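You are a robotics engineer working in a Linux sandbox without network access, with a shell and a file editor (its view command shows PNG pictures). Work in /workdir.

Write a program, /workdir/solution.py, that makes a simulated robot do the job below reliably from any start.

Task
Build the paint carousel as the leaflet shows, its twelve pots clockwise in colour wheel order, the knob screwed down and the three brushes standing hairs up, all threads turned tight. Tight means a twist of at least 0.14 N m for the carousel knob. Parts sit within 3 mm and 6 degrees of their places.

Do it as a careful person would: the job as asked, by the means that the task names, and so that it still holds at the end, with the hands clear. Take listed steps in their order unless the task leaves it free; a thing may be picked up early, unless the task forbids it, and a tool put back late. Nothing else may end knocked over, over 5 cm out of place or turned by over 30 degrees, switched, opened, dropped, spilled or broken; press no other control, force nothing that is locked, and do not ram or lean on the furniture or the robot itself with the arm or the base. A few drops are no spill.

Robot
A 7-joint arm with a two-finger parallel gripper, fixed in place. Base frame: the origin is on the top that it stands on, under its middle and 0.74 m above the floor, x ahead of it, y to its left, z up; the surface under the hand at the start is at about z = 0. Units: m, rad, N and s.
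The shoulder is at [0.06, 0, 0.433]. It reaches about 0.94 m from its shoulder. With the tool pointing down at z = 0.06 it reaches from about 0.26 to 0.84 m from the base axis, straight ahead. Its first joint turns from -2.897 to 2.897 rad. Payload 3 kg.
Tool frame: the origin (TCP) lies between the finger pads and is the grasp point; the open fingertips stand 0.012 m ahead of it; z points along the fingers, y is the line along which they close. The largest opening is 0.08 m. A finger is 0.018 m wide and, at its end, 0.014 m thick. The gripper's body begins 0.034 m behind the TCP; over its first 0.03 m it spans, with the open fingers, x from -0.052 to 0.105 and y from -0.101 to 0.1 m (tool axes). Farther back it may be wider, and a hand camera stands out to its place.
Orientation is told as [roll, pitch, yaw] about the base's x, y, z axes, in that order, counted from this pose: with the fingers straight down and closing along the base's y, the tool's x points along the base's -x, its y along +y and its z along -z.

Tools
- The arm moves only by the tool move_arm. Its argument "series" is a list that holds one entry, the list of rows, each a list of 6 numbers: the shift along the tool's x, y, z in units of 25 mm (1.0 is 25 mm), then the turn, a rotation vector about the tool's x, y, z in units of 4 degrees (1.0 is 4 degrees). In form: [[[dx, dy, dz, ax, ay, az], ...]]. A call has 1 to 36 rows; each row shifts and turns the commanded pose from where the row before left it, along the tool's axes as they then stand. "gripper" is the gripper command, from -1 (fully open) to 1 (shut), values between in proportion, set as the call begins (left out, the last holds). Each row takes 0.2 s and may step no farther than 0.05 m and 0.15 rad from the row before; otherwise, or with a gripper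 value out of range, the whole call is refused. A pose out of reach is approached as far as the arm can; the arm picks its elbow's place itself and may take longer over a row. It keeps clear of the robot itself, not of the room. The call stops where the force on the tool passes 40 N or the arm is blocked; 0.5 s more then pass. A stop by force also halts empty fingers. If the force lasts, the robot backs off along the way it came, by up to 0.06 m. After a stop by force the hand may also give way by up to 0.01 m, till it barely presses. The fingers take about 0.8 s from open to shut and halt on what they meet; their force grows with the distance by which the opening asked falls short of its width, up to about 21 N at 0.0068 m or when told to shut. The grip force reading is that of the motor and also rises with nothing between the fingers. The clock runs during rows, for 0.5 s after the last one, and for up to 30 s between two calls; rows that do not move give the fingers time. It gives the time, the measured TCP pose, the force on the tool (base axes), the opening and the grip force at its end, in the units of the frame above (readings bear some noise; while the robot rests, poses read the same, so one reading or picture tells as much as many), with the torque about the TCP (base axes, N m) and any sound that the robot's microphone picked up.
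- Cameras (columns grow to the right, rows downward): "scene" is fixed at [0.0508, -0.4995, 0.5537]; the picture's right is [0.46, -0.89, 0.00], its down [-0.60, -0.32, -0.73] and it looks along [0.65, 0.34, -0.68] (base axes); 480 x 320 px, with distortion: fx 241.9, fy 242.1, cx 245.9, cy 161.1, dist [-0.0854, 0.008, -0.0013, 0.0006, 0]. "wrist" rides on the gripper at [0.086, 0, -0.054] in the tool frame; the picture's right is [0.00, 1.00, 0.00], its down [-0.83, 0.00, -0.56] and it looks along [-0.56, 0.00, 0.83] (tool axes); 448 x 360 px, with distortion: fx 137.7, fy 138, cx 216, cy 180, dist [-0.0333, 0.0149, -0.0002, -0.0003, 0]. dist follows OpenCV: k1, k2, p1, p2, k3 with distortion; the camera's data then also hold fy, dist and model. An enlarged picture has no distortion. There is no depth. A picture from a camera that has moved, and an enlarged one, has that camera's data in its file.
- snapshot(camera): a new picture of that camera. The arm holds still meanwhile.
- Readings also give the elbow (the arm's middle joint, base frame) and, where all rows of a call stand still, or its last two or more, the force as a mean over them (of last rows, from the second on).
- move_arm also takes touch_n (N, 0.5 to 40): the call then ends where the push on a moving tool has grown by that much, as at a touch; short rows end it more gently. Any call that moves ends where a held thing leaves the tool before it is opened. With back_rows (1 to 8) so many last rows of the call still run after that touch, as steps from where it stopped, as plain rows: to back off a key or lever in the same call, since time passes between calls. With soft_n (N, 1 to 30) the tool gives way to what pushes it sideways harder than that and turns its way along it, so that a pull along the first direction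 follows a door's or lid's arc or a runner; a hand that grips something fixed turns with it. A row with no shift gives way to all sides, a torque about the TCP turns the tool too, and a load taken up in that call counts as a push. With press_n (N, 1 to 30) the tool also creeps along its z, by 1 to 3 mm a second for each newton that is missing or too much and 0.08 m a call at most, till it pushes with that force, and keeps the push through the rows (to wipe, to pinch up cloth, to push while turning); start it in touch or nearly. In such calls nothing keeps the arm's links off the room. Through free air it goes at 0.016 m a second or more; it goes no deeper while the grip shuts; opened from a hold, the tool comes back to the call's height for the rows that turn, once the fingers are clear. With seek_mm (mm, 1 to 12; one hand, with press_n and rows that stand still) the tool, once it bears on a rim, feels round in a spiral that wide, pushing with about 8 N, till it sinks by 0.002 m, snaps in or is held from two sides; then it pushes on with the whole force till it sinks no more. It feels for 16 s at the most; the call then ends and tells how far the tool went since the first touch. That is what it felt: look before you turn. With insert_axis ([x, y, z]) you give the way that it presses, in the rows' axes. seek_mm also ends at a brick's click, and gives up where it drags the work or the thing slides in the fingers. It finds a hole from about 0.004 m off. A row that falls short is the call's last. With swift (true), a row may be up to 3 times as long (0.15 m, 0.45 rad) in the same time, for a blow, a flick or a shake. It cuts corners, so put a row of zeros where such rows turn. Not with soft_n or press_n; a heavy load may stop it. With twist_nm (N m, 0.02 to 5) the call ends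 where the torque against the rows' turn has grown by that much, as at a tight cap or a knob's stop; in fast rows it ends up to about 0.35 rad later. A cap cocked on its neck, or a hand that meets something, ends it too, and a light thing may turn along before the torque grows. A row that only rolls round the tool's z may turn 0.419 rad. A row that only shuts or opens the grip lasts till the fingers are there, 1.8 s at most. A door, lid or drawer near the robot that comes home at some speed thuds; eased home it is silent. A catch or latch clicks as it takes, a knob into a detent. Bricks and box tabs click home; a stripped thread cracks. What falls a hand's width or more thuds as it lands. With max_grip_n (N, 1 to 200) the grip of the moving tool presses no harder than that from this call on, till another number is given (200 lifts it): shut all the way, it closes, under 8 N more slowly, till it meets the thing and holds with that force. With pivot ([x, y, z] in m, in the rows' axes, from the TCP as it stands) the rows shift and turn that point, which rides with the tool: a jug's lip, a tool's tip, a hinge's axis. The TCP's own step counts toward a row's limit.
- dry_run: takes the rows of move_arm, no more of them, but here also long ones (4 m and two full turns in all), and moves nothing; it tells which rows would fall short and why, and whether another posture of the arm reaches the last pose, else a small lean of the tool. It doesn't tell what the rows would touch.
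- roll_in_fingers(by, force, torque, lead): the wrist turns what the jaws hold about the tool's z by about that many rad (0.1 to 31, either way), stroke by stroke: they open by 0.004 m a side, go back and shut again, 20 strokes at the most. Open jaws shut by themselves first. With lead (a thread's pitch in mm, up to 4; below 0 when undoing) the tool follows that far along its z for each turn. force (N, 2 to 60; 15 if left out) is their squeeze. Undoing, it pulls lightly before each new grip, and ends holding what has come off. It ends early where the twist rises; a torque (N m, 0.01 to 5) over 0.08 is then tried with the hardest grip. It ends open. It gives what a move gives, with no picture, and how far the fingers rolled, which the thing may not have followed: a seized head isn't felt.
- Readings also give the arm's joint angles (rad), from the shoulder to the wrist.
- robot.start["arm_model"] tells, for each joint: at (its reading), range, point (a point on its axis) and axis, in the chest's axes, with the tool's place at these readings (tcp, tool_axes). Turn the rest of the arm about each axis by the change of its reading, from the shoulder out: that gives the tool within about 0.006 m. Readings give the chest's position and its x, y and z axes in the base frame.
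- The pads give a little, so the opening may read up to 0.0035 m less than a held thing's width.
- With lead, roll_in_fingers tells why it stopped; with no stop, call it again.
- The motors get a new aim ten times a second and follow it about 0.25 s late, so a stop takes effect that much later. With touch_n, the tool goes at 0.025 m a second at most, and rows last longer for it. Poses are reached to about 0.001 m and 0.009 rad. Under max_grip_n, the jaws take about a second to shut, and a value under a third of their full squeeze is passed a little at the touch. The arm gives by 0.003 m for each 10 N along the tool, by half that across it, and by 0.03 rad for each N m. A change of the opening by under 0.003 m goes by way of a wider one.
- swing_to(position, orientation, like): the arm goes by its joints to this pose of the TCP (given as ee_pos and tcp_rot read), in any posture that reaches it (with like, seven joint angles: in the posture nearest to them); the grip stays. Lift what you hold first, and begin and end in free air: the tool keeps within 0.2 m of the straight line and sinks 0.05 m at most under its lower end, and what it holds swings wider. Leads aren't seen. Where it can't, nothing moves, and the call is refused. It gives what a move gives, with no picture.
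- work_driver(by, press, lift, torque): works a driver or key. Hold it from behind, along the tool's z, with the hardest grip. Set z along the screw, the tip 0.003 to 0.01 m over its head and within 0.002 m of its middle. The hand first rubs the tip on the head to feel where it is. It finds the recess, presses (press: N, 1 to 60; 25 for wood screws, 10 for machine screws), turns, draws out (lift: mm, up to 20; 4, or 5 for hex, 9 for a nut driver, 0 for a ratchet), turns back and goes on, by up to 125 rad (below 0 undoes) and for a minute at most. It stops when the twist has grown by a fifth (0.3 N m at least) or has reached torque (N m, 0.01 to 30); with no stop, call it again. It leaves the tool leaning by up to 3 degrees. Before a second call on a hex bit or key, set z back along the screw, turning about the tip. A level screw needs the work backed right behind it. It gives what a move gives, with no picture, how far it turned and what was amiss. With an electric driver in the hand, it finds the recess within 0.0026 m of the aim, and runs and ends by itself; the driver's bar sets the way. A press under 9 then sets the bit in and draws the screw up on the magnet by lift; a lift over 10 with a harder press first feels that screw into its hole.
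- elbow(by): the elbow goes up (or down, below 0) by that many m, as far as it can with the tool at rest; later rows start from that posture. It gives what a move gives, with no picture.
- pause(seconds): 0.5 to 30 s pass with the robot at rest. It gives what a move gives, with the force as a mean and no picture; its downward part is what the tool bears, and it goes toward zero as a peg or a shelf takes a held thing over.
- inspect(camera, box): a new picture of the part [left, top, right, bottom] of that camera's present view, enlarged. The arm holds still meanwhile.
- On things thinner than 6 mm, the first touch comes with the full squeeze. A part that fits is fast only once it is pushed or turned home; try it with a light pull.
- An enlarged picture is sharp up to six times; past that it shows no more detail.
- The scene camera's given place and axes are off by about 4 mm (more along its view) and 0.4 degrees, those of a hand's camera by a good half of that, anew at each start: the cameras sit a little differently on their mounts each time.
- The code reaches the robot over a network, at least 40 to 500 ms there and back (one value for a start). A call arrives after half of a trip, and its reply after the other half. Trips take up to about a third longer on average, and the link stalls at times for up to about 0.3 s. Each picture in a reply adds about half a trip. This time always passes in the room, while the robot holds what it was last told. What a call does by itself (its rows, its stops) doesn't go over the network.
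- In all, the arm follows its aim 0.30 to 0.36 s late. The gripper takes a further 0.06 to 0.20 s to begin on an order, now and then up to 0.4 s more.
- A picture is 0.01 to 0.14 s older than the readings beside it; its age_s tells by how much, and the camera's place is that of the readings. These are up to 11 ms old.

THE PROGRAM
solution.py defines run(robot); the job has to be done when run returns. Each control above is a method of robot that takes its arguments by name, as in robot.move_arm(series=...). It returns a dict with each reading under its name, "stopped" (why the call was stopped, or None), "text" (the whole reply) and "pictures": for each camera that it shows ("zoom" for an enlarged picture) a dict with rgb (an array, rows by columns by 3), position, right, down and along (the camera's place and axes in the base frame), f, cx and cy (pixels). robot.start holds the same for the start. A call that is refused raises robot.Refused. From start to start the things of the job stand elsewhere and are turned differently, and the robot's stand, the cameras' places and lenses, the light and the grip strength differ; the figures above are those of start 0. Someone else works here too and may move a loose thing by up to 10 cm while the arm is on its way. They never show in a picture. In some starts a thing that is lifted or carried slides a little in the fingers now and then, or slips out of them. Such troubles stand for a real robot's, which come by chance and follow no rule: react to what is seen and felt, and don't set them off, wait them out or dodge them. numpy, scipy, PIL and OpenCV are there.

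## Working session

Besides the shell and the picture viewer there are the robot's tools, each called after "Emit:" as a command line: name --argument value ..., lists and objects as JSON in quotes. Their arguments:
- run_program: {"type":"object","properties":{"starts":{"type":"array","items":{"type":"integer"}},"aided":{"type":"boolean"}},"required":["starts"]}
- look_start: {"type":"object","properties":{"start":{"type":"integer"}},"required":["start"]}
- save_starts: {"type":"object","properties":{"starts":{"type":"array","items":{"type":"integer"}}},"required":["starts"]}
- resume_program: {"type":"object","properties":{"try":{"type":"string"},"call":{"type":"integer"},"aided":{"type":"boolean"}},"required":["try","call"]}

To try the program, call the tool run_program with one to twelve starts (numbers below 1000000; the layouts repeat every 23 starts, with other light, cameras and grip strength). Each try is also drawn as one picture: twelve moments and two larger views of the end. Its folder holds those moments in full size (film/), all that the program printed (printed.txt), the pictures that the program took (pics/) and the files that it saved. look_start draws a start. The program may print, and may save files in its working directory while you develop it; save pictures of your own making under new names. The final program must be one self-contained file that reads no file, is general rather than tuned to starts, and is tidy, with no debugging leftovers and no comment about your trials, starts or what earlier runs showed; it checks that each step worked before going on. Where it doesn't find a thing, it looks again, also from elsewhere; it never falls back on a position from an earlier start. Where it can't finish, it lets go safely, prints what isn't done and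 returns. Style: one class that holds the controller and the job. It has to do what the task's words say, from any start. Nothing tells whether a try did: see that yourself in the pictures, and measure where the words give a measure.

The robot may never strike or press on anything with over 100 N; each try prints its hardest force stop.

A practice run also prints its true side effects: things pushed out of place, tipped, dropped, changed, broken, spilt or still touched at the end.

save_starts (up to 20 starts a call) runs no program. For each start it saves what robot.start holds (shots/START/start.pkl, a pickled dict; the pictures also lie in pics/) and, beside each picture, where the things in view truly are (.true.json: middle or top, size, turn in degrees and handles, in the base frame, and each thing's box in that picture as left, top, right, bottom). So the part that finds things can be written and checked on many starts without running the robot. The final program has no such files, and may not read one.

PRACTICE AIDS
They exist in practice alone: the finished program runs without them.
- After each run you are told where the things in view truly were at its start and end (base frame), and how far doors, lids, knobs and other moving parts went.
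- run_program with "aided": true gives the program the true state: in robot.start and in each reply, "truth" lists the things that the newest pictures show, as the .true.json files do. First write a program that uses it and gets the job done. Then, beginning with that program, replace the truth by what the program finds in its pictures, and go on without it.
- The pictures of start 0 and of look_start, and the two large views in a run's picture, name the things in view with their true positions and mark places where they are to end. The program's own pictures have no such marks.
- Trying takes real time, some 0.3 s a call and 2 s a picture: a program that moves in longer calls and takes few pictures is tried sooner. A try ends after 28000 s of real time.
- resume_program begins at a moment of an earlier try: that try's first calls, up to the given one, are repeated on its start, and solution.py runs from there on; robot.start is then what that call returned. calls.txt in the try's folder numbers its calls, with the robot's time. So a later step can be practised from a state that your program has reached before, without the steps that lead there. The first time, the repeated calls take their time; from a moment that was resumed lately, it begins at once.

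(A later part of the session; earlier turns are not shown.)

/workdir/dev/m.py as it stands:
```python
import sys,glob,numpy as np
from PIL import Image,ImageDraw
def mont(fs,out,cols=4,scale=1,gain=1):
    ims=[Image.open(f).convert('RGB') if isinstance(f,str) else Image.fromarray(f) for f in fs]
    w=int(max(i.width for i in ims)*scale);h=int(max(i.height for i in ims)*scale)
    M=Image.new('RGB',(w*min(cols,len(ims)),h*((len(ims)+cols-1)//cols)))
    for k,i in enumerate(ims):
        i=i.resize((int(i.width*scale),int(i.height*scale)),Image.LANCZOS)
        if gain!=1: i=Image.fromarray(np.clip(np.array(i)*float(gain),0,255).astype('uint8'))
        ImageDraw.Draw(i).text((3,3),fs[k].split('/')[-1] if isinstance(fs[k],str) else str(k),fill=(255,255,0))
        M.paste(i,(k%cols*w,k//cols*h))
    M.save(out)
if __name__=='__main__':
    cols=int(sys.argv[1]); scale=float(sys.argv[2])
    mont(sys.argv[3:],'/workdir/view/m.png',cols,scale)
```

```bash
cd /workdir; grep -v "inspect" runs/020_start10/log.txt | cut -c1-200 | tail -n +18 | head -150
```

```text
      < find_parts {washer:[[0.238 0.472],0.9923],red:[[0.212 0.102],0.9106],coral:[[ 0.322 -0.02 ],0.9989],orange:[[0.152 0.434],0.9933],amber:[[0.612 0.1  ],0.9817],yellow:[[ 0.528 -0.054],0.9932],l
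    > calibrate
      > look_down [0.28  0.324] 0.2700 0 0.1000 -1.5000
        > travel [ 0.2679  0.331   0.216  -0.5257  0.    ]
          #22 move_arm t=20 rows=22 {} [0.2684, 0.3279, 0.2169] F [0.3, -0.8, 0.4] T [-0.01, -0.02, -0.01] w 0.0797 0.1  
          > swing [ 0.2679  0.331   0.216  -0.5257  0.    ] [ 1.0105  0.0027 -0.      2.7577 -0.0002  0.3811  1.5363]
            #23 swing_to t=22 rows=  [0.2677, 0.331, 0.216] F [-0.5, 0.5, 0.2] T [-0.01, 0.0, 0.01] w 0.0797 0.1  
          < swing True  
      > look_down [0.28  0.324] 0.1700 0.3500 0 -0.5600
        > travel [0.3354 0.3524 0.0898 0.4743 0.35  ]
          #25 move_arm t=26 rows=10 {} [0.336, 0.3523, 0.0899] F [-1.1, -0.3, 0.3] T [0.02, 0.03, -0.01] w 0.0797 0.0  
          > swing [0.3354 0.3524 0.0898 0.4743 0.35  ] [0.876  0.5629 0.0045 2.2783 0.2257 0.636  0.2015]
            #26 swing_to t=27 rows=  [0.3352, 0.3528, 0.0897] F [0.0, -0.7, -0.1] T [0.01, 0.04, 0.02] w 0.0797 0.2  
          < swing True  
      > look_down [0.28  0.324] 0.2700 0 0.1000 0.3800
        > travel [0.2787 0.3101 0.216  1.4743 0.    ]
          #28 move_arm t=30 rows=10 {} [0.2778, 0.309, 0.2145] F [-0.6, 0.5, -0.3] T [-0.03, -0.01, -0.02] w 0.0797 0.0  
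          #29 move_arm t=32 rows=1 {} [0.2786, 0.3099, 0.2166] F [-0.5, 0.0, -0.4] T [0.02, 0.03, -0.01] w 0.0797 0.0  
      > look_down [0.28  0.324] 0.1700 0.3500 0 1.3200
        > travel [0.2421 0.3734 0.0898 2.2243 0.35  ]
          #31 move_arm t=34 rows=8 {} [0.2433, 0.3735, 0.0894] F [0.2, 0.1, -0.2] T [0.03, -0.01, 0.02] w 0.0797 0.1  
      > look_down [0.28  0.324] 0.2700 0 0.1000 2.2600
        > travel [0.294  0.3252 0.216  3.2243 0.    ]
          #33 move_arm t=37 rows=10 {} [0.2933, 0.3255, 0.2167] F [-0.8, -0.4, -0.2] T [0.0, 0.0, -0.01] w 0.0797 0.0  
      > look_down [0.28  0.324] 0.1700 0.3500 0 3.2000
        > travel [0.2211 0.3037 0.0898 3.4743 0.35  ]
          #35 move_arm t=40 rows=5 {} [0.2224, 0.3024, 0.09] F [0.2, 0.1, 0.3] T [-0.03, -0.04, 0.01] w 0.0797 0.0  
      > find_parts [view] [block] [[0.21  0.254],[0.35  0.394]]
      < find_parts {block:[[0.274 0.328],0.8100]}  
      > find_parts [view] [block] [[0.21  0.254],[0.35  0.394]]
      < find_parts {block:[[0.278 0.326],0.7404]}  
      > find_parts [view] [block] [[0.21  0.254],[0.35  0.394]]
      < find_parts {block:[[0.28  0.326],0.8288]}  
      > find_parts [view] [block] [[0.21  0.254],[0.35  0.394]]
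      < find_parts {block:[[0.28 0.33],0.6905]}  
      > find_parts [view] [block] [[0.21  0.254],[0.35  0.394]]
      < find_parts {block:[[0.278 0.332],0.7826]}  
      > find_parts [view] [block] [[0.21  0.254],[0.35  0.394]]
      < find_parts {block:[[0.276 0.33 ],0.7489]}  
      > locate view block [0.274 0.328] 0
        fit locate [0.2741 0.3277] support 0.38
      < locate [0.2741 0.3277]  
      > locate view block [0.278 0.326] 0
        fit locate [0.2774 0.3254] support 0.35
      < locate [0.2774 0.3254]  
      > locate view block [0.28  0.326] 0
        fit locate [0.2797 0.3263] support 0.39
      < locate [0.2797 0.3263]  
      > locate view block [0.28 0.33] 0
        fit locate [0.2791 0.3289] support 0.35
      < locate [0.2791 0.3289]  
      > locate view block [0.278 0.332] 0
        fit locate [0.2792 0.3315] support 0.41
      < locate [0.2792 0.3315]  
      > locate view block [0.276 0.33 ] 0
        fit locate [0.2761 0.3296] support 0.36
      < locate [0.2761 0.3296]  
      fit calibrate [ 0.277   0.329   0.0019  0.0008 -0.0059  0.0051 -0.0032  0.0001] support 0.72
    < calibrate  [ 0.0019  0.0008 -0.0059  0.0051 -0.0032  0.0001] 
    > map_room [view,view,view,view,view,view,view,view]
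    > fit_leaflet [view,view,view,view,view,view,view,view]
      fit fit_leaflet [-0.002  -0.0012] support 0.00
    > find_all [view,view,view,view,view,view,view,view]
      > find_rack [view,view,view,view,view,view,view,view]
      < find_rack 0.9547  
      > find_parts [view,view,view,view,view,view,view,view] [foot,turntable,block]
      < find_parts {foot:[[0.382 0.488],0.9770],turntable:[[0.3  0.78],0.9598],block:[[0.278 0.328],0.8338]}  
      > find_parts [view,view,view,view,view,view,view,view] [washer,red,coral,orange,amber,yellow,lime,green]
      < find_parts {washer:[[0.236 0.476],0.9865],red:[[0.21  0.104],0.8798],coral:[[ 0.322 -0.018],0.9983],orange:[[0.148 0.438],0.9920],amber:[[0.616 0.104],0.9760],yellow:[[ 0.53  -0.052],0.9880],l
    < find_all   cpu 1.7
  < get_bearings   cpu 4.3
  > step washer
    > thread_on washer
      > measure_post
        > look_down [0.382 0.488] 0.3000
          > travel [0.3234 0.4669 0.2198 3.4875 0.35  ]
            #37 move_arm t=44 rows=8 {} [0.323, 0.4674, 0.2186] F [-0.1, -0.5, 0.6] T [-0.01, -0.03, -0.01] w 0.0797 0.0  
        > find_parts [view] [foot] [[0.142 0.248],[0.622 0.728]]
        < find_parts {foot:[[0.376 0.488],0.7869]}  
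        > refresh
          > find_parts [view] [washer,turntable,red,orange,lime,green,violet,magenta] [[-0.017   0.1274],[0.663  0.8074]]
          < find_parts {washer:[[0.237  0.4774],0.9947],turntable:[[0.301  0.7934],0.6386],orange:[[0.153  0.4434],0.8331],green:[[0.355  0.2874],0.8873],violet:[[0.111  0.3834],0.8833],magenta:[[0.42
        < refresh True  
        fit measure_post [0.3817 0.4883] support 0.44
      < measure_post  [0.3817 0.4883] TRUE@40 {'centre': [0.383, 0.489, 0.074], 'size': [0.149, 0.149, 0.147], 'yaw': -12.0, 'tilt': 0, 'foot_top_z': [0.0, 0.147]} 
      > fetch washer [0.3817 0.4883] 0.0220
        > take washer [0.3817 0.4883] 0.0220 [0.7200,0.8500,0.4500,0.2500,0,-0.2500,-0.4500]
          > plan_move washer [0.3817 0.4883] 0.0220 [0.7200,0.8500,0.4500,0.2500,0,-0.2500,-0.4500]
            > plan_drop washer hold([0.     0.     0.0065] 0.720) [0.3817 0.4883] 0.0220
            < plan_drop plan([0.3817 0.4883 0.0565 3.2398 0.72  ] cost 4.01 nfull 1 nempty 1)  
            > plan_drop washer hold([0.     0.     0.0065] 0.850) [0.3817 0.4883] 0.0220
            < plan_drop plan([0.3817 0.4883 0.0565 1.0582 0.85  ] cost 3.91 nfull 1 nempty 1)  
            > plan_drop washer hold([0.     0.     0.0065] 0.450) [0.3817 0.4883] 0.0220
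            < plan_drop plan([0.3817 0.4883 0.1125 2.1054 0.45  ] cost 7.30 nfull 1 nempty 1)  
            > plan_drop washer hold([0.     0.     0.0065] 0.250) [0.3817 0.4883] 0.0220
            < plan_drop plan([0.3817 0.4883 0.1165 4.1125 0.25  ] cost 7.00 nfull 1 nempty 1)  
            > plan_drop washer hold([0.     0.     0.0065] 0.000) [0.3817 0.4883] 0.0220
            < plan_drop plan([0.3817 0.4883 0.1165 3.4144 0.    ] cost 7.34 nfull 1 nempty 1)  
            > plan_drop washer hold([0.     0.     0.0065] -0.250) [0.3817 0.4883] 0.0220
            < plan_drop plan([ 0.3817  0.4883  0.1165  3.4144 -0.25  ] cost 6.98 nfull 1 nempty 1)  
            > plan_drop washer hold([0.     0.     0.0065] -0.450) [0.3817 0.4883] 0.0220
            < plan_drop plan([ 0.3817  0.4883  0.1125  3.4144 -0.45  ] cost 7.21 nfull 1 nempty 1)  
          < plan_move plan([0.236  0.476  0.0185 1.7228 0.72  ] cost 0.34 nfull 1 nempty 1)  
          #41 move_arm t=48 rows=3 {gripper:-0.7000} [0.3229, 0.4673, 0.2186] F [0.15, -0.12, 0.0] T [-0.01, -0.02, 0.01] w 0.0682 0.0  
          > travel [0.236  0.476  0.0833 1.7228 0.72  ]
            #42 move_arm t=52 rows=17 {} [0.2368, 0.4771, 0.0907] F [-0.2, -0.3, -1.5] T [0.01, -0.02, -0.04] w 0.0682 0.0  
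            #43 move_arm t=53 rows=1 {} [0.2355, 0.4767, 0.0833] F [0.2, -0.5, 0.2] T [0.01, 0.0, 0.02] w 0.0682 0.1  
          > refresh
            > find_parts [view] [washer,turntable,red,orange,green,violet,magenta,sleeve] [[-0.1045  0.1367],[0.5755 0.8167]]
            < find_parts {washer:[[0.2375 0.4767],0.9510],orange:[[0.1535 0.4407],0.9637],green:[[0.3495 0.2887],0.7568],violet:[[0.1095 0.3807],0.8764],magenta:[[0.4195 0.2547],0.8001],sleeve:[[0.065
          < refresh True  
          > locate view washer [0.236 0.476] 0.0120
            fit locate [0.2361 0.4781] support 0.68
          < locate [0.2361 0.4781]  TRUE@45 {'centre': [0.237, 0.478, 0.014], 'size': [0.052, 0.052, 0.005], 'yaw': -71.0, 'tilt': 0, 'foot_top_z': [0.012, 0.017]} 
          > plan_move washer [0.3817 0.4883] 0.0220 [0.7200,0.8500,0.4500,0.2500,0,-0.2500,-0.4500]
            > plan_drop washer hold([0.     0.     0.0065] 0.720) [0.3817 0.4883] 0.0220
            < plan_drop plan([0.3817 0.4883 0.0565 1.0582 0.72  ] cost 3.94 nfull 1 nempty 1)  
            > plan_drop washer hold([0.     0.     0.0065] 0.850) [0.3817 0.4883] 0.0220
            < plan_drop plan([0.3817 0.4883 0.0565 1.0582 0.85  ] cost 3.82 nfull 1 nempty 1)  
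            > plan_drop washer hold([0.     0.     0.0065] 0.450) [0.3817 0.4883] 0.0220
            < plan_drop plan([0.3817 0.4883 0.1125 1.4945 0.45  ] cost 7.20 nfull 1 nempty 1)  
            > plan_drop washer hold([0.     0.     0.0065] 0.250) [0.3817 0.4883] 0.0220
            < plan_drop plan([0.3817 0.4883 0.1165 1.4945 0.25  ] cost 6.97 nfull 1 nempty 1)  
            > plan_drop washer hold([0.     0.     0.0065] 0.000) [0.3817 0.4883] 0.0220
            < plan_drop plan([0.3817 0.4883 0.1165 1.4945 0.    ] cost 7.34 nfull 1 nempty 1)  
            > plan_drop washer hold([0.     0.     0.0065] -0.250) [0.3817 0.4883] 0.0220
            < plan_drop plan([ 0.3817  0.4883  0.1165  0.9709 -0.25  ] cost 6.99 nfull 1 nempty 1)  
            > plan_drop washer hold([0.     0.     0.0065] -0.450) [0.3817 0.4883] 0.0220
            < plan_drop plan([ 0.3817  0.4883  0.1125  1.4945 -0.45  ] cost 7.27 nfull 1 nempty 1)  
          < plan_move plan([0.2361 0.4781 0.0185 1.7241 0.72  ] cost 0.24 nfull 1 nempty 1)  
          #46 move_arm t=56 rows=3 {gripper:-0.7000} [0.2355, 0.4765, 0.0833] F [-0.02, -0.22, -0.03] T [0.01, -0.02, 0.01] w 0.0682 0.1  
          > travel [0.2361 0.4781 0.0833 1.7241 0.72  ]
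            #47 move_arm t=58 rows=1 {} [0.2365, 0.4779, 0.0833] F [-0.2, 0.7, 0.5] T [-0.03, -0.02, 0.0] w 0.0682 0.1  
          > refresh
            > find_parts [view] [washer,turntable,red,orange,green,violet,magenta,sleeve] [[-0.1035  0.1379],[0.5765 0.8179]]
            < find_parts {washer:[[0.2365 0.4759],0.9524],orange:[[0.1525 0.4419],0.9535],green:[[0.3505 0.2879],0.7644],violet:[[0.1085 0.3819],0.8710],magenta:[[0.4185 0.2559],0.8204],sleeve:[[0.066
          < refresh False  
          > locate view washer [0.2361 0.4781] 0.0120
            fit locate [0.236 0.478] support 0.65
          < locate [0.236 0.478]  TRUE@49 {'centre': [0.237, 0.478, 0.014], 'size': [0.052, 0.052, 0.005], 'yaw': -71.0, 'tilt': 0, 'foot_top_z': [0.012, 0.017]} 
          #50 move_arm t=59 rows=1 {} [0.2357, 0.4781, 0.0834] F [-0.8, 0.5, -0.2] T [0.01, 0.0, 0.0] w 0.0682 0.0  
          #51 move_arm t=60 rows=1 {} [0.2358, 0.478, 0.0833] F [0.5, -0.2, 1.1] T [0.01, -0.01, 0.01] w 0.0682 0.0  
          #52 move_arm t=61 rows=1 {} [0.2357, 0.4781, 0.0832] F [-0.3, 0.0, -0.4] T [0.0, 0.02, -0.02] w 0.0682 0.0  
          #53 move_arm t=65 rows=13 {touch_n:4.0000} [0.2364, 0.4764, 0.018] F [-0.4, 0.1, -0.4] T [0.01, -0.03, 0.02] w 0.0682 0.2  
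          #54 move_arm t=66 rows=1 {} [0.2363, 0.4784, 0.018] F [0.6, 1.1, -0.6] T [0.0, -0.01, 0.01] w 0.0682 0.0  
          #55 move_arm t=67 rows=1 {} [0.2356, 0.4785, 0.0191] F [-0.5, -0.5, -0.2] T [0.02, 0.02, 0.02] w 0.0682 0.0  
          #56 move_arm t=68 rows=1 {} [0.2361, 0.4775, 0.0183] F [-1.0, -0.9, -0.8] T [0.03, -0.01, 0.01] w 0.0682 0.1  
          #57 move_arm t=70 rows=3 {gripper:1.0000} [0.236, 0.4777, 0.0185] F [0.02, 0.04, 0.07] T [0.03, -0.04, 0.01] w 0.0508 40.3  
          #58 move_arm t=71 rows=3 {} [0.236, 0.4777, 0.0302] F [-1.5, -0.2, -0.7] T [0.01, 0.03, 0.01] w 0.0508 40.2  
          #59 move_arm t=72 rows=2 {} [0.2363, 0.4786, 0.0832] F [0.0, 0.6, -1.4] T [0.02, -0.01, -0.02] w 0.0508 40.9  
```

```bash
cd /workdir; grep -v "inspect\|plan_drop" runs/020_start10/log.txt | cut -c1-220 | awk '/#59 /{f=1} f' | head -150; ls runs/020_start10/*.jpg | wc -l; python dev/m.py 4 0.6 runs/020_start10/f*.jpg
```

```text
          #59 move_arm t=72 rows=2 {} [0.2363, 0.4786, 0.0832] F [0.0, 0.6, -1.4] T [0.02, -0.01, -0.02] w 0.0508 40.9  
        < take True  cpu 2.9
      < fetch   cpu 2.9
      > bring [0.3817 0.4883] 0.0220
        > travel [0.3817 0.4883 0.1955 1.0582 0.723 ]
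          #60 move_arm t=74 rows=3 {} [0.2355, 0.4781, 0.1653] F [-0.8, -0.6, -1.5] T [-0.01, 0.01, 0.0] w 0.0508 40.8  
          #61 move_arm t=76 rows=6 {} [0.3805, 0.4901, 0.1961] F [-0.3, 0.2, -0.5] T [0.01, 0.01, -0.04] w 0.0508 40.6  
          #62 move_arm t=77 rows=1 {} [0.3824, 0.4883, 0.1958] F [0.0, 0.2, -0.6] T [-0.01, 0.01, 0.0] w 0.0508 40.4  
        > measure_hold
          fit measure_hold [ 0.0005 -0.      0.0082  0.8037] support 0.80
        < measure_hold  hold([ 0.0005 -0.      0.0082] 0.804) TRUE@63 {'centre': [0.383, 0.489, 0.192], 'size': [0.052, 0.052, 0.005], 'yaw': -109.0, 'tilt': 0, 'foot_top_z': [0.189, 0.194]} EST [0.3824 0.4883 0.1901] 
        > travel [0.3817 0.4883 0.1972 1.0582 0.8037]
          #64 move_arm t=78 rows=1 {} [0.3817, 0.4879, 0.1974] F [-1.0, -0.8, -0.4] T [-0.03, 0.03, 0.02] w 0.0508 40.8  
        > measure_hold
          fit measure_hold [0.0007 0.0002 0.0075 0.8022] support 0.61
        < measure_hold  hold([0.0007 0.0002 0.0075] 0.802) TRUE@65 {'centre': [0.382, 0.488, 0.193], 'size': [0.052, 0.052, 0.005], 'yaw': -109.0, 'tilt': 5, 'foot_top_z': [0.189, 0.198]} EST [0.3816 0.4871 0.1924] 
      < bring plan([0.3817 0.4883 0.0542 1.0582 0.8037] cost 3.52 nfull 1 nempty 1)  
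      > insert [0.3817 0.4883] 1.0582 0.1470 0.0050
        #66 move_arm t=81 rows=8 {touch_n:4.0000} [0.3815, 0.4885, 0.1579] F [0.2, -0.3, -2.1] T [0.01, 0.04, -0.01] w 0.0508 41.0  
        #67 move_arm t=82 rows=1 {} [0.3812, 0.4892, 0.1578] F [0.2, 0.2, 0.2] T [0.0, -0.01, 0.0] w 0.0508 40.6  
        #68 move_arm t=83 rows=1 {} [0.3824, 0.4892, 0.1577] F [0.2, -0.3, -1.4] T [0.01, -0.01, 0.04] w 0.0508 40.9  
        #69 move_arm t=84 rows=1 {} [0.3813, 0.4891, 0.1583] F [0.5, 0.2, -1.0] T [0.01, 0.01, 0.02] w 0.0508 41.2  
        #70 move_arm t=86 rows=7 {touch_n:4.0000} [0.3824, 0.4885, 0.1535] F [0.6, -0.4, -0.7] T [-0.03, 0.02, -0.01] w 0.0508 40.8 STOP stopped in row 6: the force on the tool changed by as much as was asked; the comman
        #71 move_arm t=86 rows=1 {} [0.3824, 0.4903, 0.1575] F [-0.1, 0.9, -1.6] T [0.06, 0.0, 0.01] w 0.0508 40.7  
        #72 move_arm t=88 rows=1 {} [0.3824, 0.4891, 0.1564] F [0.7, 0.2, -0.7] T [0.03, -0.02, -0.03] w 0.0508 41.1  
        #73 move_arm t=89 rows=1 {} [0.383, 0.489, 0.1578] F [0.0, -0.8, -1.2] T [0.01, -0.02, 0.03] w 0.0508 40.5  
        #74 move_arm t=90 rows=7 {touch_n:4.0000} [0.3828, 0.4895, 0.1546] F [0.5, -1.8, -0.2] T [-0.02, 0.04, -0.01] w 0.0508 40.7 STOP stopped in row 5: the force on the tool changed by as much as was asked; the comman
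        #75 move_arm t=91 rows=1 {} [0.3814, 0.4893, 0.1573] F [-0.6, 0.0, -1.5] T [0.01, 0.01, 0.02] w 0.0508 40.5  
        #76 move_arm t=92 rows=1 {} [0.3816, 0.4904, 0.1564] F [-0.7, 0.4, -0.6] T [0.0, 0.03, 0.01] w 0.0508 40.6  
        #77 move_arm t=93 rows=1 {} [0.3822, 0.4898, 0.1572] F [0.3, -0.2, -1.7] T [-0.02, 0.02, -0.01] w 0.0508 40.9  
        #78 move_arm t=95 rows=6 {touch_n:4.0000} [0.3819, 0.4895, 0.1546] F [0.2, -1.2, 1.4] T [0.0, 0.0, 0.01] w 0.0508 40.9 STOP stopped in row 5: the force on the tool changed by as much as was asked; the commanded p
        #79 move_arm t=96 rows=1 {} [0.3804, 0.4903, 0.1566] F [-0.6, 0.3, -1.0] T [-0.01, 0.05, 0.01] w 0.0508 41.0  
        #80 move_arm t=97 rows=1 {} [0.3819, 0.4888, 0.1573] F [0.3, 0.2, 0.0] T [0.01, -0.01, -0.01] w 0.0508 40.8  
        #81 move_arm t=98 rows=1 {} [0.3803, 0.4896, 0.1569] F [0.6, 0.0, -1.1] T [0.0, -0.03, 0.0] w 0.0508 41.1  
        #82 move_arm t=100 rows=6 {touch_n:4.0000} [0.3808, 0.489, 0.1543] F [1.0, -0.3, 0.1] T [0.02, 0.05, 0.0] w 0.0508 40.4 STOP stopped in row 4: the force on the tool changed by as much as was asked; the commanded 
        #83 move_arm t=101 rows=1 {} [0.3814, 0.4884, 0.1571] F [0.2, 0.7, -0.5] T [0.0, -0.01, 0.0] w 0.0508 40.2  
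        #84 move_arm t=103 rows=6 {touch_n:4.0000} [0.3814, 0.488, 0.1494] F [-0.3, -0.9, 0.1] T [-0.01, 0.0, -0.03] w 0.0508 40.4  
      < insert [0.3813 0.4876]  
      > insert [0.3813 0.4876] 1.0582 0.1340 0.0040
        #85 move_arm t=104 rows=1 {touch_n:4.0000} [0.3815, 0.488, 0.1451] F [0.2, -3.9, 0.6] T [-0.03, 0.02, -0.02] w 0.0511 40.8  
        #86 move_arm t=105 rows=1 {} [0.3815, 0.488, 0.1446] F [0.8, -2.7, -0.2] T [-0.04, -0.01, -0.01] w 0.0509 40.7  
        #87 move_arm t=106 rows=1 {} [0.3815, 0.488, 0.1446] F [0.2, -2.7, -1.5] T [0.03, 0.01, -0.02] w 0.0509 40.2  
        #88 move_arm t=107 rows=1 {} [0.3816, 0.488, 0.1448] F [-1.8, -6.2, -0.9] T [-0.04, 0.0, 0.0] w 0.0509 40.4  
        #89 move_arm t=108 rows=6 {touch_n:4.0000} [0.3815, 0.488, 0.1436] F [0.4, -3.7, 1.4] T [-0.02, 0.0, 0.01] w 0.0509 41.5 STOP stopped in row 5: the force on the tool changed by as much as was asked; the commanded
        #90 move_arm t=109 rows=1 {} [0.3815, 0.4881, 0.1436] F [0.8, -7.3, 0.9] T [-0.01, 0.01, 0.01] w 0.0509 40.9  
        #91 move_arm t=110 rows=1 {} [0.3815, 0.4881, 0.1437] F [-0.3, -7.2, -2.4] T [-0.01, -0.02, -0.01] w 0.051 41.0  
        #92 move_arm t=111 rows=1 {} [0.3816, 0.4882, 0.1439] F [-2.8, -9.7, -1.3] T [-0.05, 0.03, -0.07] w 0.051 40.3  
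        #93 move_arm t=112 rows=5 {touch_n:4.0000} [0.3816, 0.488, 0.1435] F [0.3, -2.1, -0.2] T [-0.03, 0.0, 0.02] w 0.051 41.1 STOP stopped in row 3: the force on the tool changed by as much as was asked; the commanded
        #94 move_arm t=114 rows=1 {} [0.3815, 0.4881, 0.1441] F [-0.4, -4.5, -2.5] T [-0.02, -0.03, 0.02] w 0.051 40.7  
        #95 move_arm t=114 rows=1 {} [0.3815, 0.4881, 0.1441] F [-1.2, -8.8, 0.3] T [-0.02, 0.03, 0.0] w 0.0511 40.4  
        #96 move_arm t=116 rows=1 {} [0.3815, 0.4882, 0.1441] F [-0.6, -10.2, -1.1] T [-0.04, -0.01, -0.02] w 0.0512 41.0  
        #97 move_arm t=117 rows=6 {touch_n:4.0000} [0.3815, 0.4881, 0.1437] F [1.4, -1.3, -0.9] T [-0.01, 0.0, 0.02] w 0.0512 40.9 STOP stopped in row 3: the force on the tool changed by as much as was asked; the command
        #98 move_arm t=118 rows=1 {} [0.3814, 0.4882, 0.1441] F [1.9, -2.4, -1.7] T [-0.03, 0.03, -0.05] w 0.0506 40.6  
        #99 move_arm t=119 rows=1 {} [0.3811, 0.4881, 0.1446] F [0.8, -3.5, -1.9] T [0.01, 0.0, 0.02] w 0.0508 40.5  
        #100 move_arm t=120 rows=1 {} [0.3811, 0.4881, 0.145] F [2.3, -4.9, -2.1] T [-0.05, -0.02, 0.0] w 0.0507 40.9  
        #101 move_arm t=121 rows=6 {touch_n:4.0000} [0.3809, 0.488, 0.1445] F [2.0, -2.4, -2.1] T [0.0, 0.04, -0.02] w 0.0509 40.9 STOP stopped in row 4: the force on the tool changed by as much as was asked; the command
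        #102 move_arm t=122 rows=1 {} [0.3806, 0.4877, 0.1459] F [2.0, -3.6, -2.2] T [0.04, 0.01, 0.01] w 0.0509 40.8  
        #103 move_arm t=123 rows=1 {} [0.3808, 0.4878, 0.1458] F [0.7, -3.5, -0.8] T [0.0, 0.0, 0.0] w 0.0509 41.0  
        #104 move_arm t=124 rows=1 {} [0.3811, 0.488, 0.1458] F [0.7, -2.5, 0.3] T [-0.02, 0.02, 0.0] w 0.0509 40.7  
        #105 move_arm t=126 rows=7 {touch_n:4.0000} [0.3814, 0.4881, 0.1436] F [-0.1, -3.1, -0.6] T [-0.02, -0.04, -0.01] w 0.0509 40.8 STOP stopped in row 5: the force on the tool changed by as much as was asked; the co
        #106 move_arm t=127 rows=1 {} [0.3812, 0.488, 0.144] F [1.9, -3.0, -1.6] T [-0.01, 0.03, -0.02] w 0.0509 41.1  
        #107 move_arm t=128 rows=1 {} [0.3818, 0.4882, 0.1443] F [-0.6, -3.6, -1.1] T [-0.01, -0.01, -0.03] w 0.0509 41.0  
        #108 move_arm t=129 rows=1 {} [0.3817, 0.4884, 0.1451] F [0.3, -0.5, 0.2] T [0.02, -0.02, 0.04] w 0.0509 40.7  
        #109 move_arm t=130 rows=6 {touch_n:4.0000} [0.3818, 0.4874, 0.142] F [0.1, -1.3, -0.9] T [-0.01, 0.04, 0.0] w 0.0509 41.2 STOP stopped in row 5: the force on the tool changed by as much as was asked; the command
        #110 move_arm t=132 rows=1 {} [0.382, 0.4886, 0.1437] F [-2.3, -6.0, -2.8] T [-0.03, 0.0, 0.01] w 0.0509 40.7  
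        #111 move_arm t=132 rows=1 {} [0.382, 0.4886, 0.1439] F [-2.9, -9.0, -1.9] T [-0.05, -0.02, -0.01] w 0.0509 40.7  
        #112 move_arm t=134 rows=1 {} [0.3826, 0.4898, 0.1446] F [-4.5, -11.9, 1.6] T [-0.02, 0.02, 0.01] w 0.0509 41.2  
        #113 move_arm t=135 rows=6 {touch_n:4.0000} [0.3821, 0.4882, 0.1432] F [0.3, -2.6, -1.8] T [0.01, -0.03, 0.0] w 0.0509 40.8 STOP stopped in row 4: the force on the tool changed by as much as was asked; the comman
        #114 move_arm t=136 rows=1 {} [0.3819, 0.4884, 0.1434] F [-0.8, -6.8, -2.8] T [0.01, -0.01, -0.02] w 0.0508 40.6  
        #115 move_arm t=137 rows=1 {} [0.3817, 0.4885, 0.1436] F [0.8, -10.4, -2.7] T [-0.05, -0.01, -0.04] w 0.0508 41.4  
        #116 move_arm t=138 rows=1 {} [0.3818, 0.4898, 0.1444] F [0.9, -10.8, -0.9] T [-0.04, 0.01, -0.01] w 0.0509 41.2  
        #117 move_arm t=139 rows=6 {touch_n:4.0000} [0.3819, 0.4886, 0.1433] F [0.4, -4.0, -1.3] T [0.0, -0.01, 0.03] w 0.0509 40.6 STOP stopped in row 3: the force on the tool changed by as much as was asked; the comman
        #118 move_arm t=140 rows=1 {} [0.3815, 0.4886, 0.1445] F [2.0, -4.2, -2.2] T [-0.01, 0.01, 0.0] w 0.0509 41.2  
        #119 move_arm t=141 rows=1 {} [0.3813, 0.4886, 0.1448] F [5.0, -6.7, -2.8] T [-0.02, 0.02, -0.03] w 0.0509 40.6  
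        #120 move_arm t=142 rows=1 {} [0.3811, 0.4888, 0.1449] F [5.7, -9.6, 1.3] T [-0.03, -0.03, 0.01] w 0.0509 41.1  
        #121 move_arm t=144 rows=6 {touch_n:4.0000} [0.3813, 0.4886, 0.1445] F [0.7, -1.6, -1.6] T [-0.03, -0.04, 0.0] w 0.0507 40.9 STOP stopped in row 3: the force on the tool changed by as much as was asked; the comma
        #122 move_arm t=144 rows=1 {} [0.3802, 0.4881, 0.1455] F [0.9, -1.5, -1.8] T [0.0, -0.02, 0.01] w 0.0507 40.9  
        #123 move_arm t=146 rows=1 {} [0.3802, 0.4881, 0.1456] F [3.0, -3.6, -0.7] T [-0.03, 0.0, -0.01] w 0.051 40.7  
        #124 move_arm t=147 rows=1 {} [0.3802, 0.4882, 0.1457] F [4.1, -2.8, -0.4] T [-0.06, -0.08, 0.02] w 0.0509 40.4  
        #125 move_arm t=148 rows=7 {touch_n:4.0000} [0.3802, 0.4881, 0.1443] F [3.3, -0.7, -2.1] T [0.02, -0.01, 0.02] w 0.0509 40.6 STOP stopped in row 4: the force on the tool changed by as much as was asked; the comma
        #126 move_arm t=149 rows=1 {} [0.3799, 0.4875, 0.1454] F [3.0, -0.6, -1.3] T [0.02, 0.0, -0.01] w 0.0509 40.5  
        #127 move_arm t=150 rows=1 {} [0.3798, 0.4874, 0.1455] F [3.2, -1.0, -1.5] T [-0.01, -0.01, -0.04] w 0.0509 40.8  
        #128 move_arm t=151 rows=1 {} [0.3799, 0.4874, 0.1454] F [0.8, -0.8, -0.4] T [0.0, 0.01, -0.01] w 0.0509 40.9  
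        #129 move_arm t=153 rows=6 {touch_n:4.0000} [0.3813, 0.4868, 0.1428] F [4.2, 0.6, -2.5] T [-0.03, -0.02, 0.0] w 0.0509 40.9 STOP stopped in row 4: the force on the tool changed by as much as was asked; the comman
        #130 move_arm t=154 rows=1 {} [0.3802, 0.4872, 0.1444] F [0.1, -0.8, -0.9] T [-0.03, -0.01, 0.01] w 0.0509 40.9  
        #131 move_arm t=155 rows=1 {} [0.3818, 0.4866, 0.1444] F [0.9, 0.3, -0.9] T [0.0, 0.0, 0.03] w 0.0509 40.9  
        #132 move_arm t=156 rows=1 {} [0.3817, 0.4865, 0.1442] F [0.0, -0.3, -1.2] T [0.02, -0.01, -0.01] w 0.0509 41.1  
        #133 move_arm t=158 rows=6 {touch_n:4.0000} [0.3816, 0.4865, 0.1363] F [-0.4, 0.6, -1.2] T [-0.01, 0.0, -0.01] w 0.0509 41.2  
      < insert [0.3814 0.4859]  
      > lower [0.3814 0.4859] 1.0582 0.0460 False
        #134 move_arm t=162 rows=17 {touch_n:6.0000} [0.3815, 0.4867, 0.0539] F [0.7, -0.1, -0.5] T [0.04, -0.02, -0.02] w 0.0509 41.1  
      > release plan([0.3817 0.4883 0.0542 1.0582 0.8037] cost 3.52 nfull 1 nempty 1) [0.3817 0.4883] 0.0220 mounted
        #135 move_arm t=164 rows=3 {gripper:-0.7000} [0.3815, 0.4866, 0.0537] F [0.19, -0.06, -0.28] T [-0.03, 0.01, -0.01] w 0.0677 0.1  
        #136 move_arm t=165 rows=2 {} [0.3814, 0.4863, 0.0652] F [-0.6, -0.2, 0.6] T [-0.02, 0.02, 0.05] w 0.0677 0.0  
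        #137 move_arm t=166 rows=5 {} [0.3812, 0.4865, 0.1964] F [-0.2, 0.5, 0.7] T [0.03, -0.02, 0.0] w 0.0677 0.1  
    < thread_on   cpu 3.6
  < step   cpu 3.6
  > step turntable
    > thread_on turntable
      > measure_post
        > look_down [0.3817 0.4883] 0.3000
          > travel [0.4159 0.5403 0.2198 0.9883 0.35  ]
            #138 move_arm t=168 rows=5 {} [0.4156, 0.5406, 0.2207] F [-1.3, -0.1, 0.9] T [-0.01, 0.01, 0.0] w 0.0677 0.0  
        > find_parts [view] [foot] [[0.1417 0.2483],[0.6217 0.7283]]
        < find_parts {foot:[[0.3197 0.3363],0.4942]}  
        > look_down [0.3197 0.3363] 0.3000
          > travel [0.3577 0.3856 0.2198 0.9133 0.35  ]
            #140 move_arm t=171 rows=6 {} [0.3584, 0.3851, 0.2194] F [-0.7, 0.6, 0.5] T [0.02, -0.03, 0.0] w 0.0677 0.1  
        > refresh
          > find_parts [view] [red,orange,amber,lime,green,teal,blue,violet] [[0.0184 0.0451],[0.6984 0.7251]]
          < find_parts {orange:[[0.1524 0.4391],0.8442],amber:[[0.6144 0.1071],0.8446],lime:[[0.3424 0.0811],0.8692],blue:[[0.5384 0.1251],0.9664],violet:[[0.1124 0.3791],0.8623],magenta:[[0.4244 0.2471],0.9945],sleeve:[
        < refresh False  
        fit measure_post [0.3262 0.3415] support 0.16
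      ! measure_post RuntimeError("the post's tip does not show")
    ! thread_on RuntimeError("the post's tip does not show")
  ! step RuntimeError("the post's tip does not show")
! build RuntimeError("the post's tip does not show")
Traceback (most recent call last):
  File "solution.py", line 1392, in run
    c.build()
    ~~~~~~~^^
  File "solution.py", line 1332, in g
    r = f(self, *a, **k)
  File "solution.py", line 1257, in build
    self.step(part)
    ~~~~~~~~~^^^^^^
  File "solution.py", line 1332, in g
    r = f(self, *a, **k)
  File "solution.py", line 1250, in step
    steps.get(part.kind, self.thread_on)(part)
    ~~~~~~~~~~~~~~~~~~~~~~~~~~~~~~~~~~~~^^^^^^
  File "solution.py", line 1332, in g
    r = f(self, *a, **k)
  File "solution.py", line 1193, in thread_on
    self.measure_post()
    ~~~~~~~~~~~~~~~~~^^
  File "solution.py", line 1332, in g
    r = f(self, *a, **k)
  File "solution.py", line 678, in measure_post
    raise RuntimeError("the post's tip does not show")
RuntimeError: the post's tip does not show

cpu total 9
7
```

View /workdir/view/m.png

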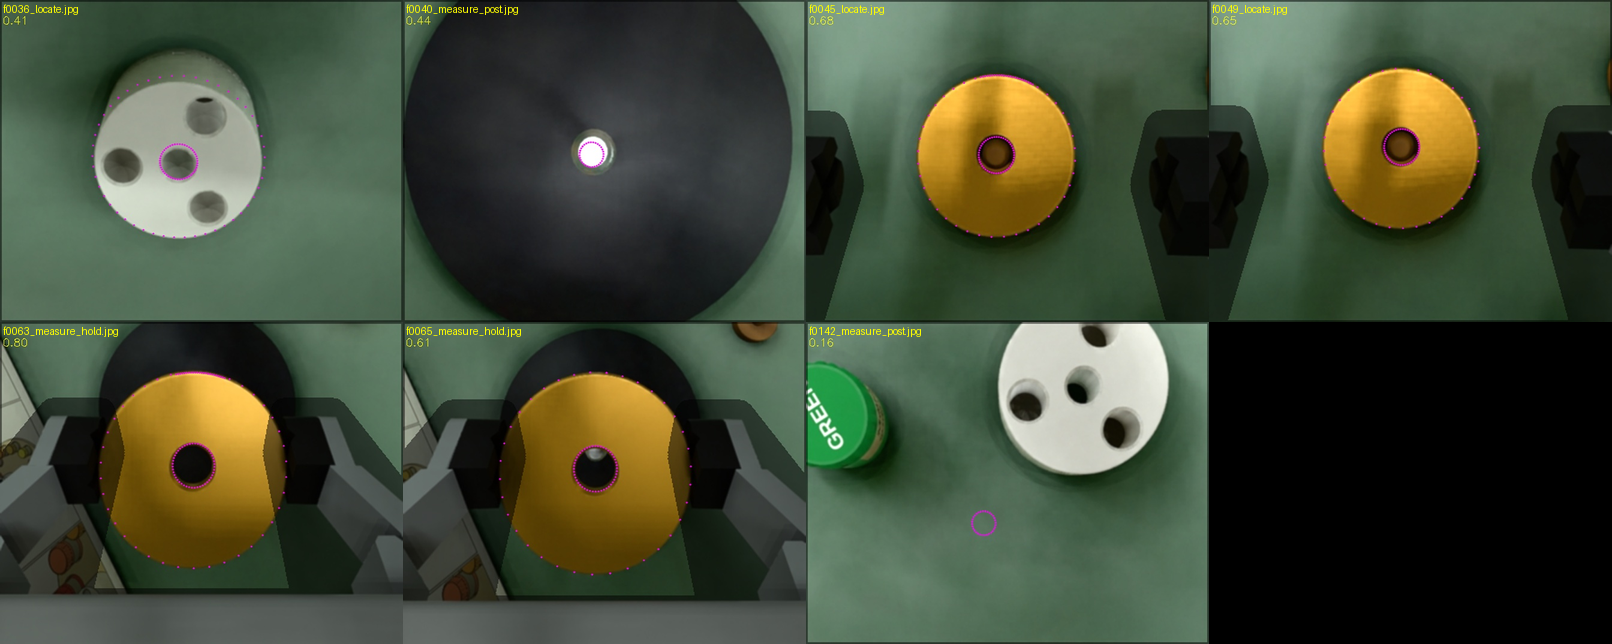

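```bash
cd /workdir; cat > solution.py <<'EOF'
import cv2, numpy as np
def run(robot):
    print(robot.start["ee_pos"], robot.start["tcp_rot"])
    r=robot.inspect(camera="wrist", box=[160,130,270,218])
    cv2.imwrite("a.png", r["pictures"]["zoom"]["rgb"][...,::-1])
    t=r["truth"]; t=t["things"] if isinstance(t,dict) else t
    for th in t:
        if "washer" in th["name"] or "foot" in th["name"]: print(th)
EOF
```

```text
(no output)
```

Emit:
resume_program --try "020_start10" --call 69 --aided true

```text
start 10: the program ran to its end; ended at 84 s after 1 calls; force stops 0; side effects: cw washer is still touched; picture: runs/021_start10/film.png
truly, at the start (base frame, m): carousel foot middle [0.383, 0.489, 0.074], turned -12.0 degrees; bronze washer middle [0.237, 0.478, 0.014], turned -71.0 degrees; pot turntable middle [0.3, 0.784, 0.024], turned 20.0 degrees; red paint pot middle [0.21, 0.104, 0.023], turned -41.0 degrees; coral paint pot middle [0.321, -0.018, 0.023], turned -153.0 degrees; orange paint pot middle [0.149, 0.442, 0.023], turned -104.0 degrees; amber paint pot middle [0.62, 0.105, 0.023], turned -163.0 degrees; yellow paint pot middle [0.534, -0.052, 0.023], turned 116.0 degrees; lime paint pot middle [0.341, 0.074, 0.023], turned 94.0 degrees; green paint pot middle [0.354, 0.283, 0.023], turned -97.0 degrees; teal paint pot middle [0.404, 0.014, 0.023], turned 177.0 degrees; blue paint pot middle [0.542, 0.123, 0.023], turned -114.0 degrees; indigo paint pot middle [0.446, -0.048, 0.023], turned -98.0 degrees; violet paint pot middle [0.108, 0.382, 0.023], turned -138.0 degrees; magenta paint pot middle [0.428, 0.246, 0.023], turned 82.0 degrees; spacer sleeve middle [0.066, 0.502, 0.01], turned -168.0 degrees
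truly, at the end (base frame, m): carousel foot middle [0.383, 0.489, 0.074], turned -12.0 degrees; bronze washer middle [0.383, 0.491, 0.152], turned -111.0 degrees; pot turntable middle [0.3, 0.784, 0.024], turned 20.0 degrees; red paint pot middle [0.21, 0.104, 0.023], turned -41.0 degrees; coral paint pot middle [0.321, -0.018, 0.023], turned -153.0 degrees; orange paint pot middle [0.149, 0.442, 0.023], turned -104.0 degrees; amber paint pot middle [0.62, 0.105, 0.023], turned -163.0 degrees; yellow paint pot middle [0.534, -0.052, 0.023], turned 116.0 degrees; lime paint pot middle [0.341, 0.074, 0.023], turned 94.0 degrees; green paint pot middle [0.354, 0.283, 0.023], turned -97.0 degrees; teal paint pot middle [0.404, 0.014, 0.023], turned 177.0 degrees; blue paint pot middle [0.542, 0.123, 0.023], turned -114.0 degrees; indigo paint pot middle [0.446, -0.048, 0.023], turned -98.0 degrees; violet paint pot middle [0.108, 0.382, 0.023], turned -138.0 degrees; magenta paint pot middle [0.428, 0.246, 0.023], turned 82.0 degrees; spacer sleeve middle [0.066, 0.502, 0.01], turned -168.0 degrees
[0.3812, 0.4893, 0.1583] [0.003, 0.808, 1.059]
{'name': 'carousel foot', 'centre': [0.383, 0.489, 0.074], 'size': [0.149, 0.149, 0.147], 'yaw': -12.0, 'tilt': 0, 'foot_top_z': [0.0, 0.147]}
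{'name': 'bronze washer', 'centre': [0.383, 0.491, 0.152], 'size': [0.052, 0.052, 0.005], 'yaw': -111.0, 'tilt': 7, 'foot_top_z': [0.146, 0.158]}
```

```bash
cd /workdir; ls runs/020_start10/pics | tail -8; python dev/m.py 3 1.2 runs/020_start10/pics/*63*.png runs/020_start10/pics/*65*.png runs/021_start10/a.png
```

```text
077_zoom.json
077_zoom.png
164_zoom.json
164_zoom.png
166_zoom.json
166_zoom.png
167_zoom.json
167_zoom.png
Traceback (most recent call last):
  File "/workdir/dev/m.py", line 15, in <module>
    mont(sys.argv[3:],'/workdir/view/m.png',cols,scale)
    ~~~~^^^^^^^^^^^^^^^^^^^^^^^^^^^^^^^^^^^^^^^^^^^^^^^
  File "/workdir/dev/m.py", line 4, in mont
    ims=[Image.open(f).convert('RGB') if isinstance(f,str) else Image.fromarray(f) for f in fs]
         ~~~~~~~~~~^^^
    fp = builtins.open(filename, "rb")
FileNotFoundError: [Errno 2] No such file or directory: 'runs/020_start10/pics/*63*.png'
```

View /workdir/view/m.png

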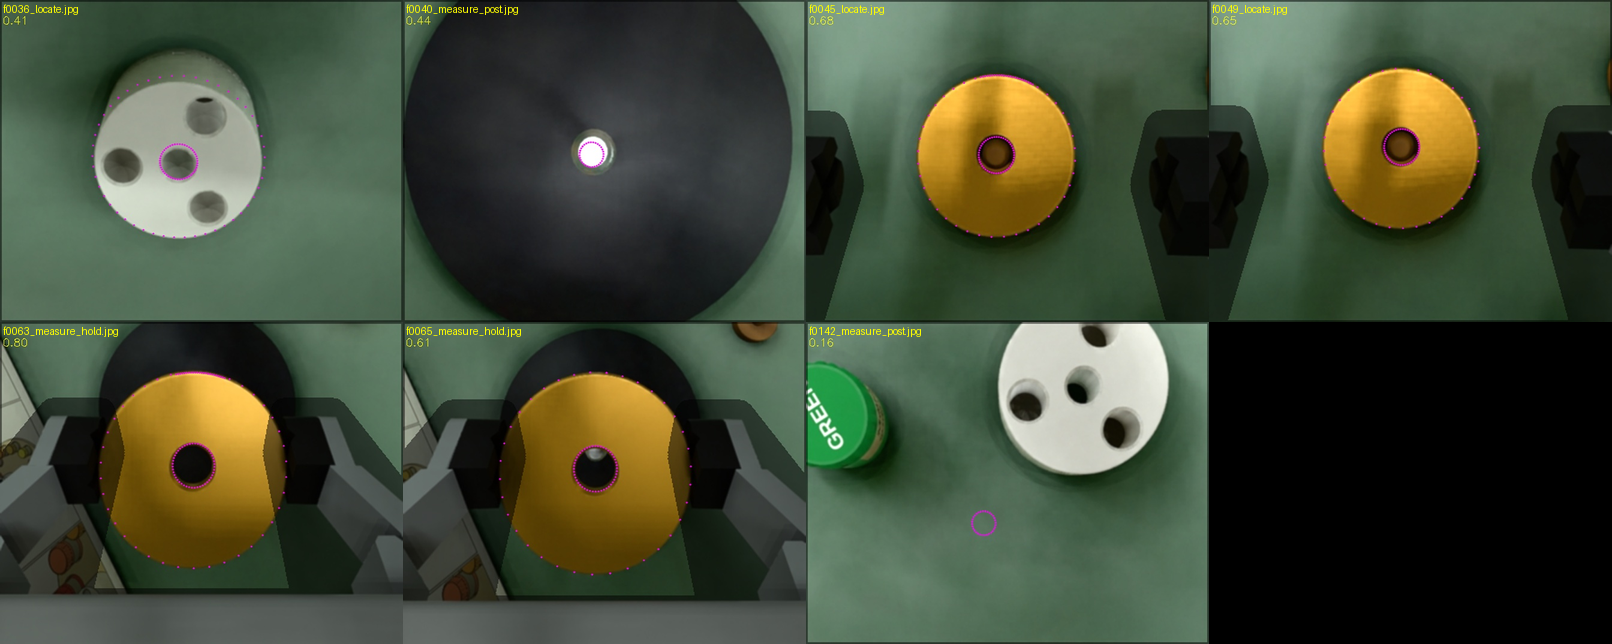

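```bash
cd /workdir; grep -l seek runs/*/solution.py; for r in 013 014 015 017; do echo == $r; grep -n -i "seek\|sank\|felt\|first touch\|gave up" runs/${r}_start10/printed.txt | cut -c1-520 | head -8; done; grep -n "seek" runs/01[345]_start10/solution.py | cut -c1-260
```

```text
runs/014_start10/solution.py
runs/015_start10/solution.py
== 013
== 014
12:the tool went since the first touch: [-0.0019, -0.0007, -0.0801]
== 015
13:seek 140.0 [0.3827 0.4893 0.0947] [-0.0005, 0.0011, -0.0003] None
== 017
runs/014_start10/solution.py:65:    o=b.take(robot.move_arm(series=[[[0.]*6]*3],press_n=8,seek_mm=3,insert_axis=[float(x) for x in b.R.T@[0,0,-1]]))
runs/015_start10/solution.py:65:    def seek(n=8):
runs/015_start10/solution.py:66:        o=b.take(robot.move_arm(series=[[[0.]*6]*3],press_n=n,seek_mm=3,insert_axis=[float(x) for x in b.R.T@[0,0,-1]])); b.cp=b.p.copy()
runs/015_start10/solution.py:67:        print('seek',o['t'],b.p,o.get('the tool went since the first touch'),o['stopped'])
runs/015_start10/solution.py:76:    if o['stopped'] and b.p[2]>0.1: seek()
runs/015_start10/solution.py:82:    if o['stopped'] and b.p[2]>0.135: seek()
```

```bash
cd /workdir; ls runs/020_start10/pics | tr '\n' ' '; python dev/m.py 3 1.2 runs/020_start10/pics/075*.png runs/020_start10/pics/077*.png runs/021_start10/a.png
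```

```text
000_scene.json 000_scene.png 000_wrist.json 000_wrist.png 003_zoom.json 003_zoom.png 004_zoom.json 004_zoom.png 005_zoom.json 005_zoom.png 008_zoom.json 008_zoom.png 009_zoom.json 009_zoom.png 010_zoom.json 010_zoom.png 012_zoom.json 012_zoom.png 013_zoom.json 013_zoom.png 014_zoom.json 014_zoom.png 016_zoom.json 016_zoom.png 018_zoom.json 018_zoom.png 019_zoom.json 019_zoom.png 021_zoom.json 021_zoom.png 022_zoom.json 022_zoom.png 023_zoom.json 023_zoom.png 027_zoom.json 027_zoom.png 031_zoom.json 031_zoom.png 034_zoom.json 034_zoom.png 037_zoom.json 037_zoom.png 039_zoom.json 039_zoom.png 042_zoom.json 042_zoom.png 044_zoom.json 044_zoom.png 046_zoom.json 046_zoom.png 047_zoom.json 047_zoom.png 052_zoom.json 052_zoom.png 053_zoom.json 053_zoom.png 057_zoom.json 057_zoom.png 058_zoom.json 058_zoom.png 075_zoom.json 075_zoom.png 077_zoom.json 077_zoom.png 164_zoom.json 164_zoom.png 166_zoom.json 166_zoom.png 167_zoom.json 167_zoom.png 
```

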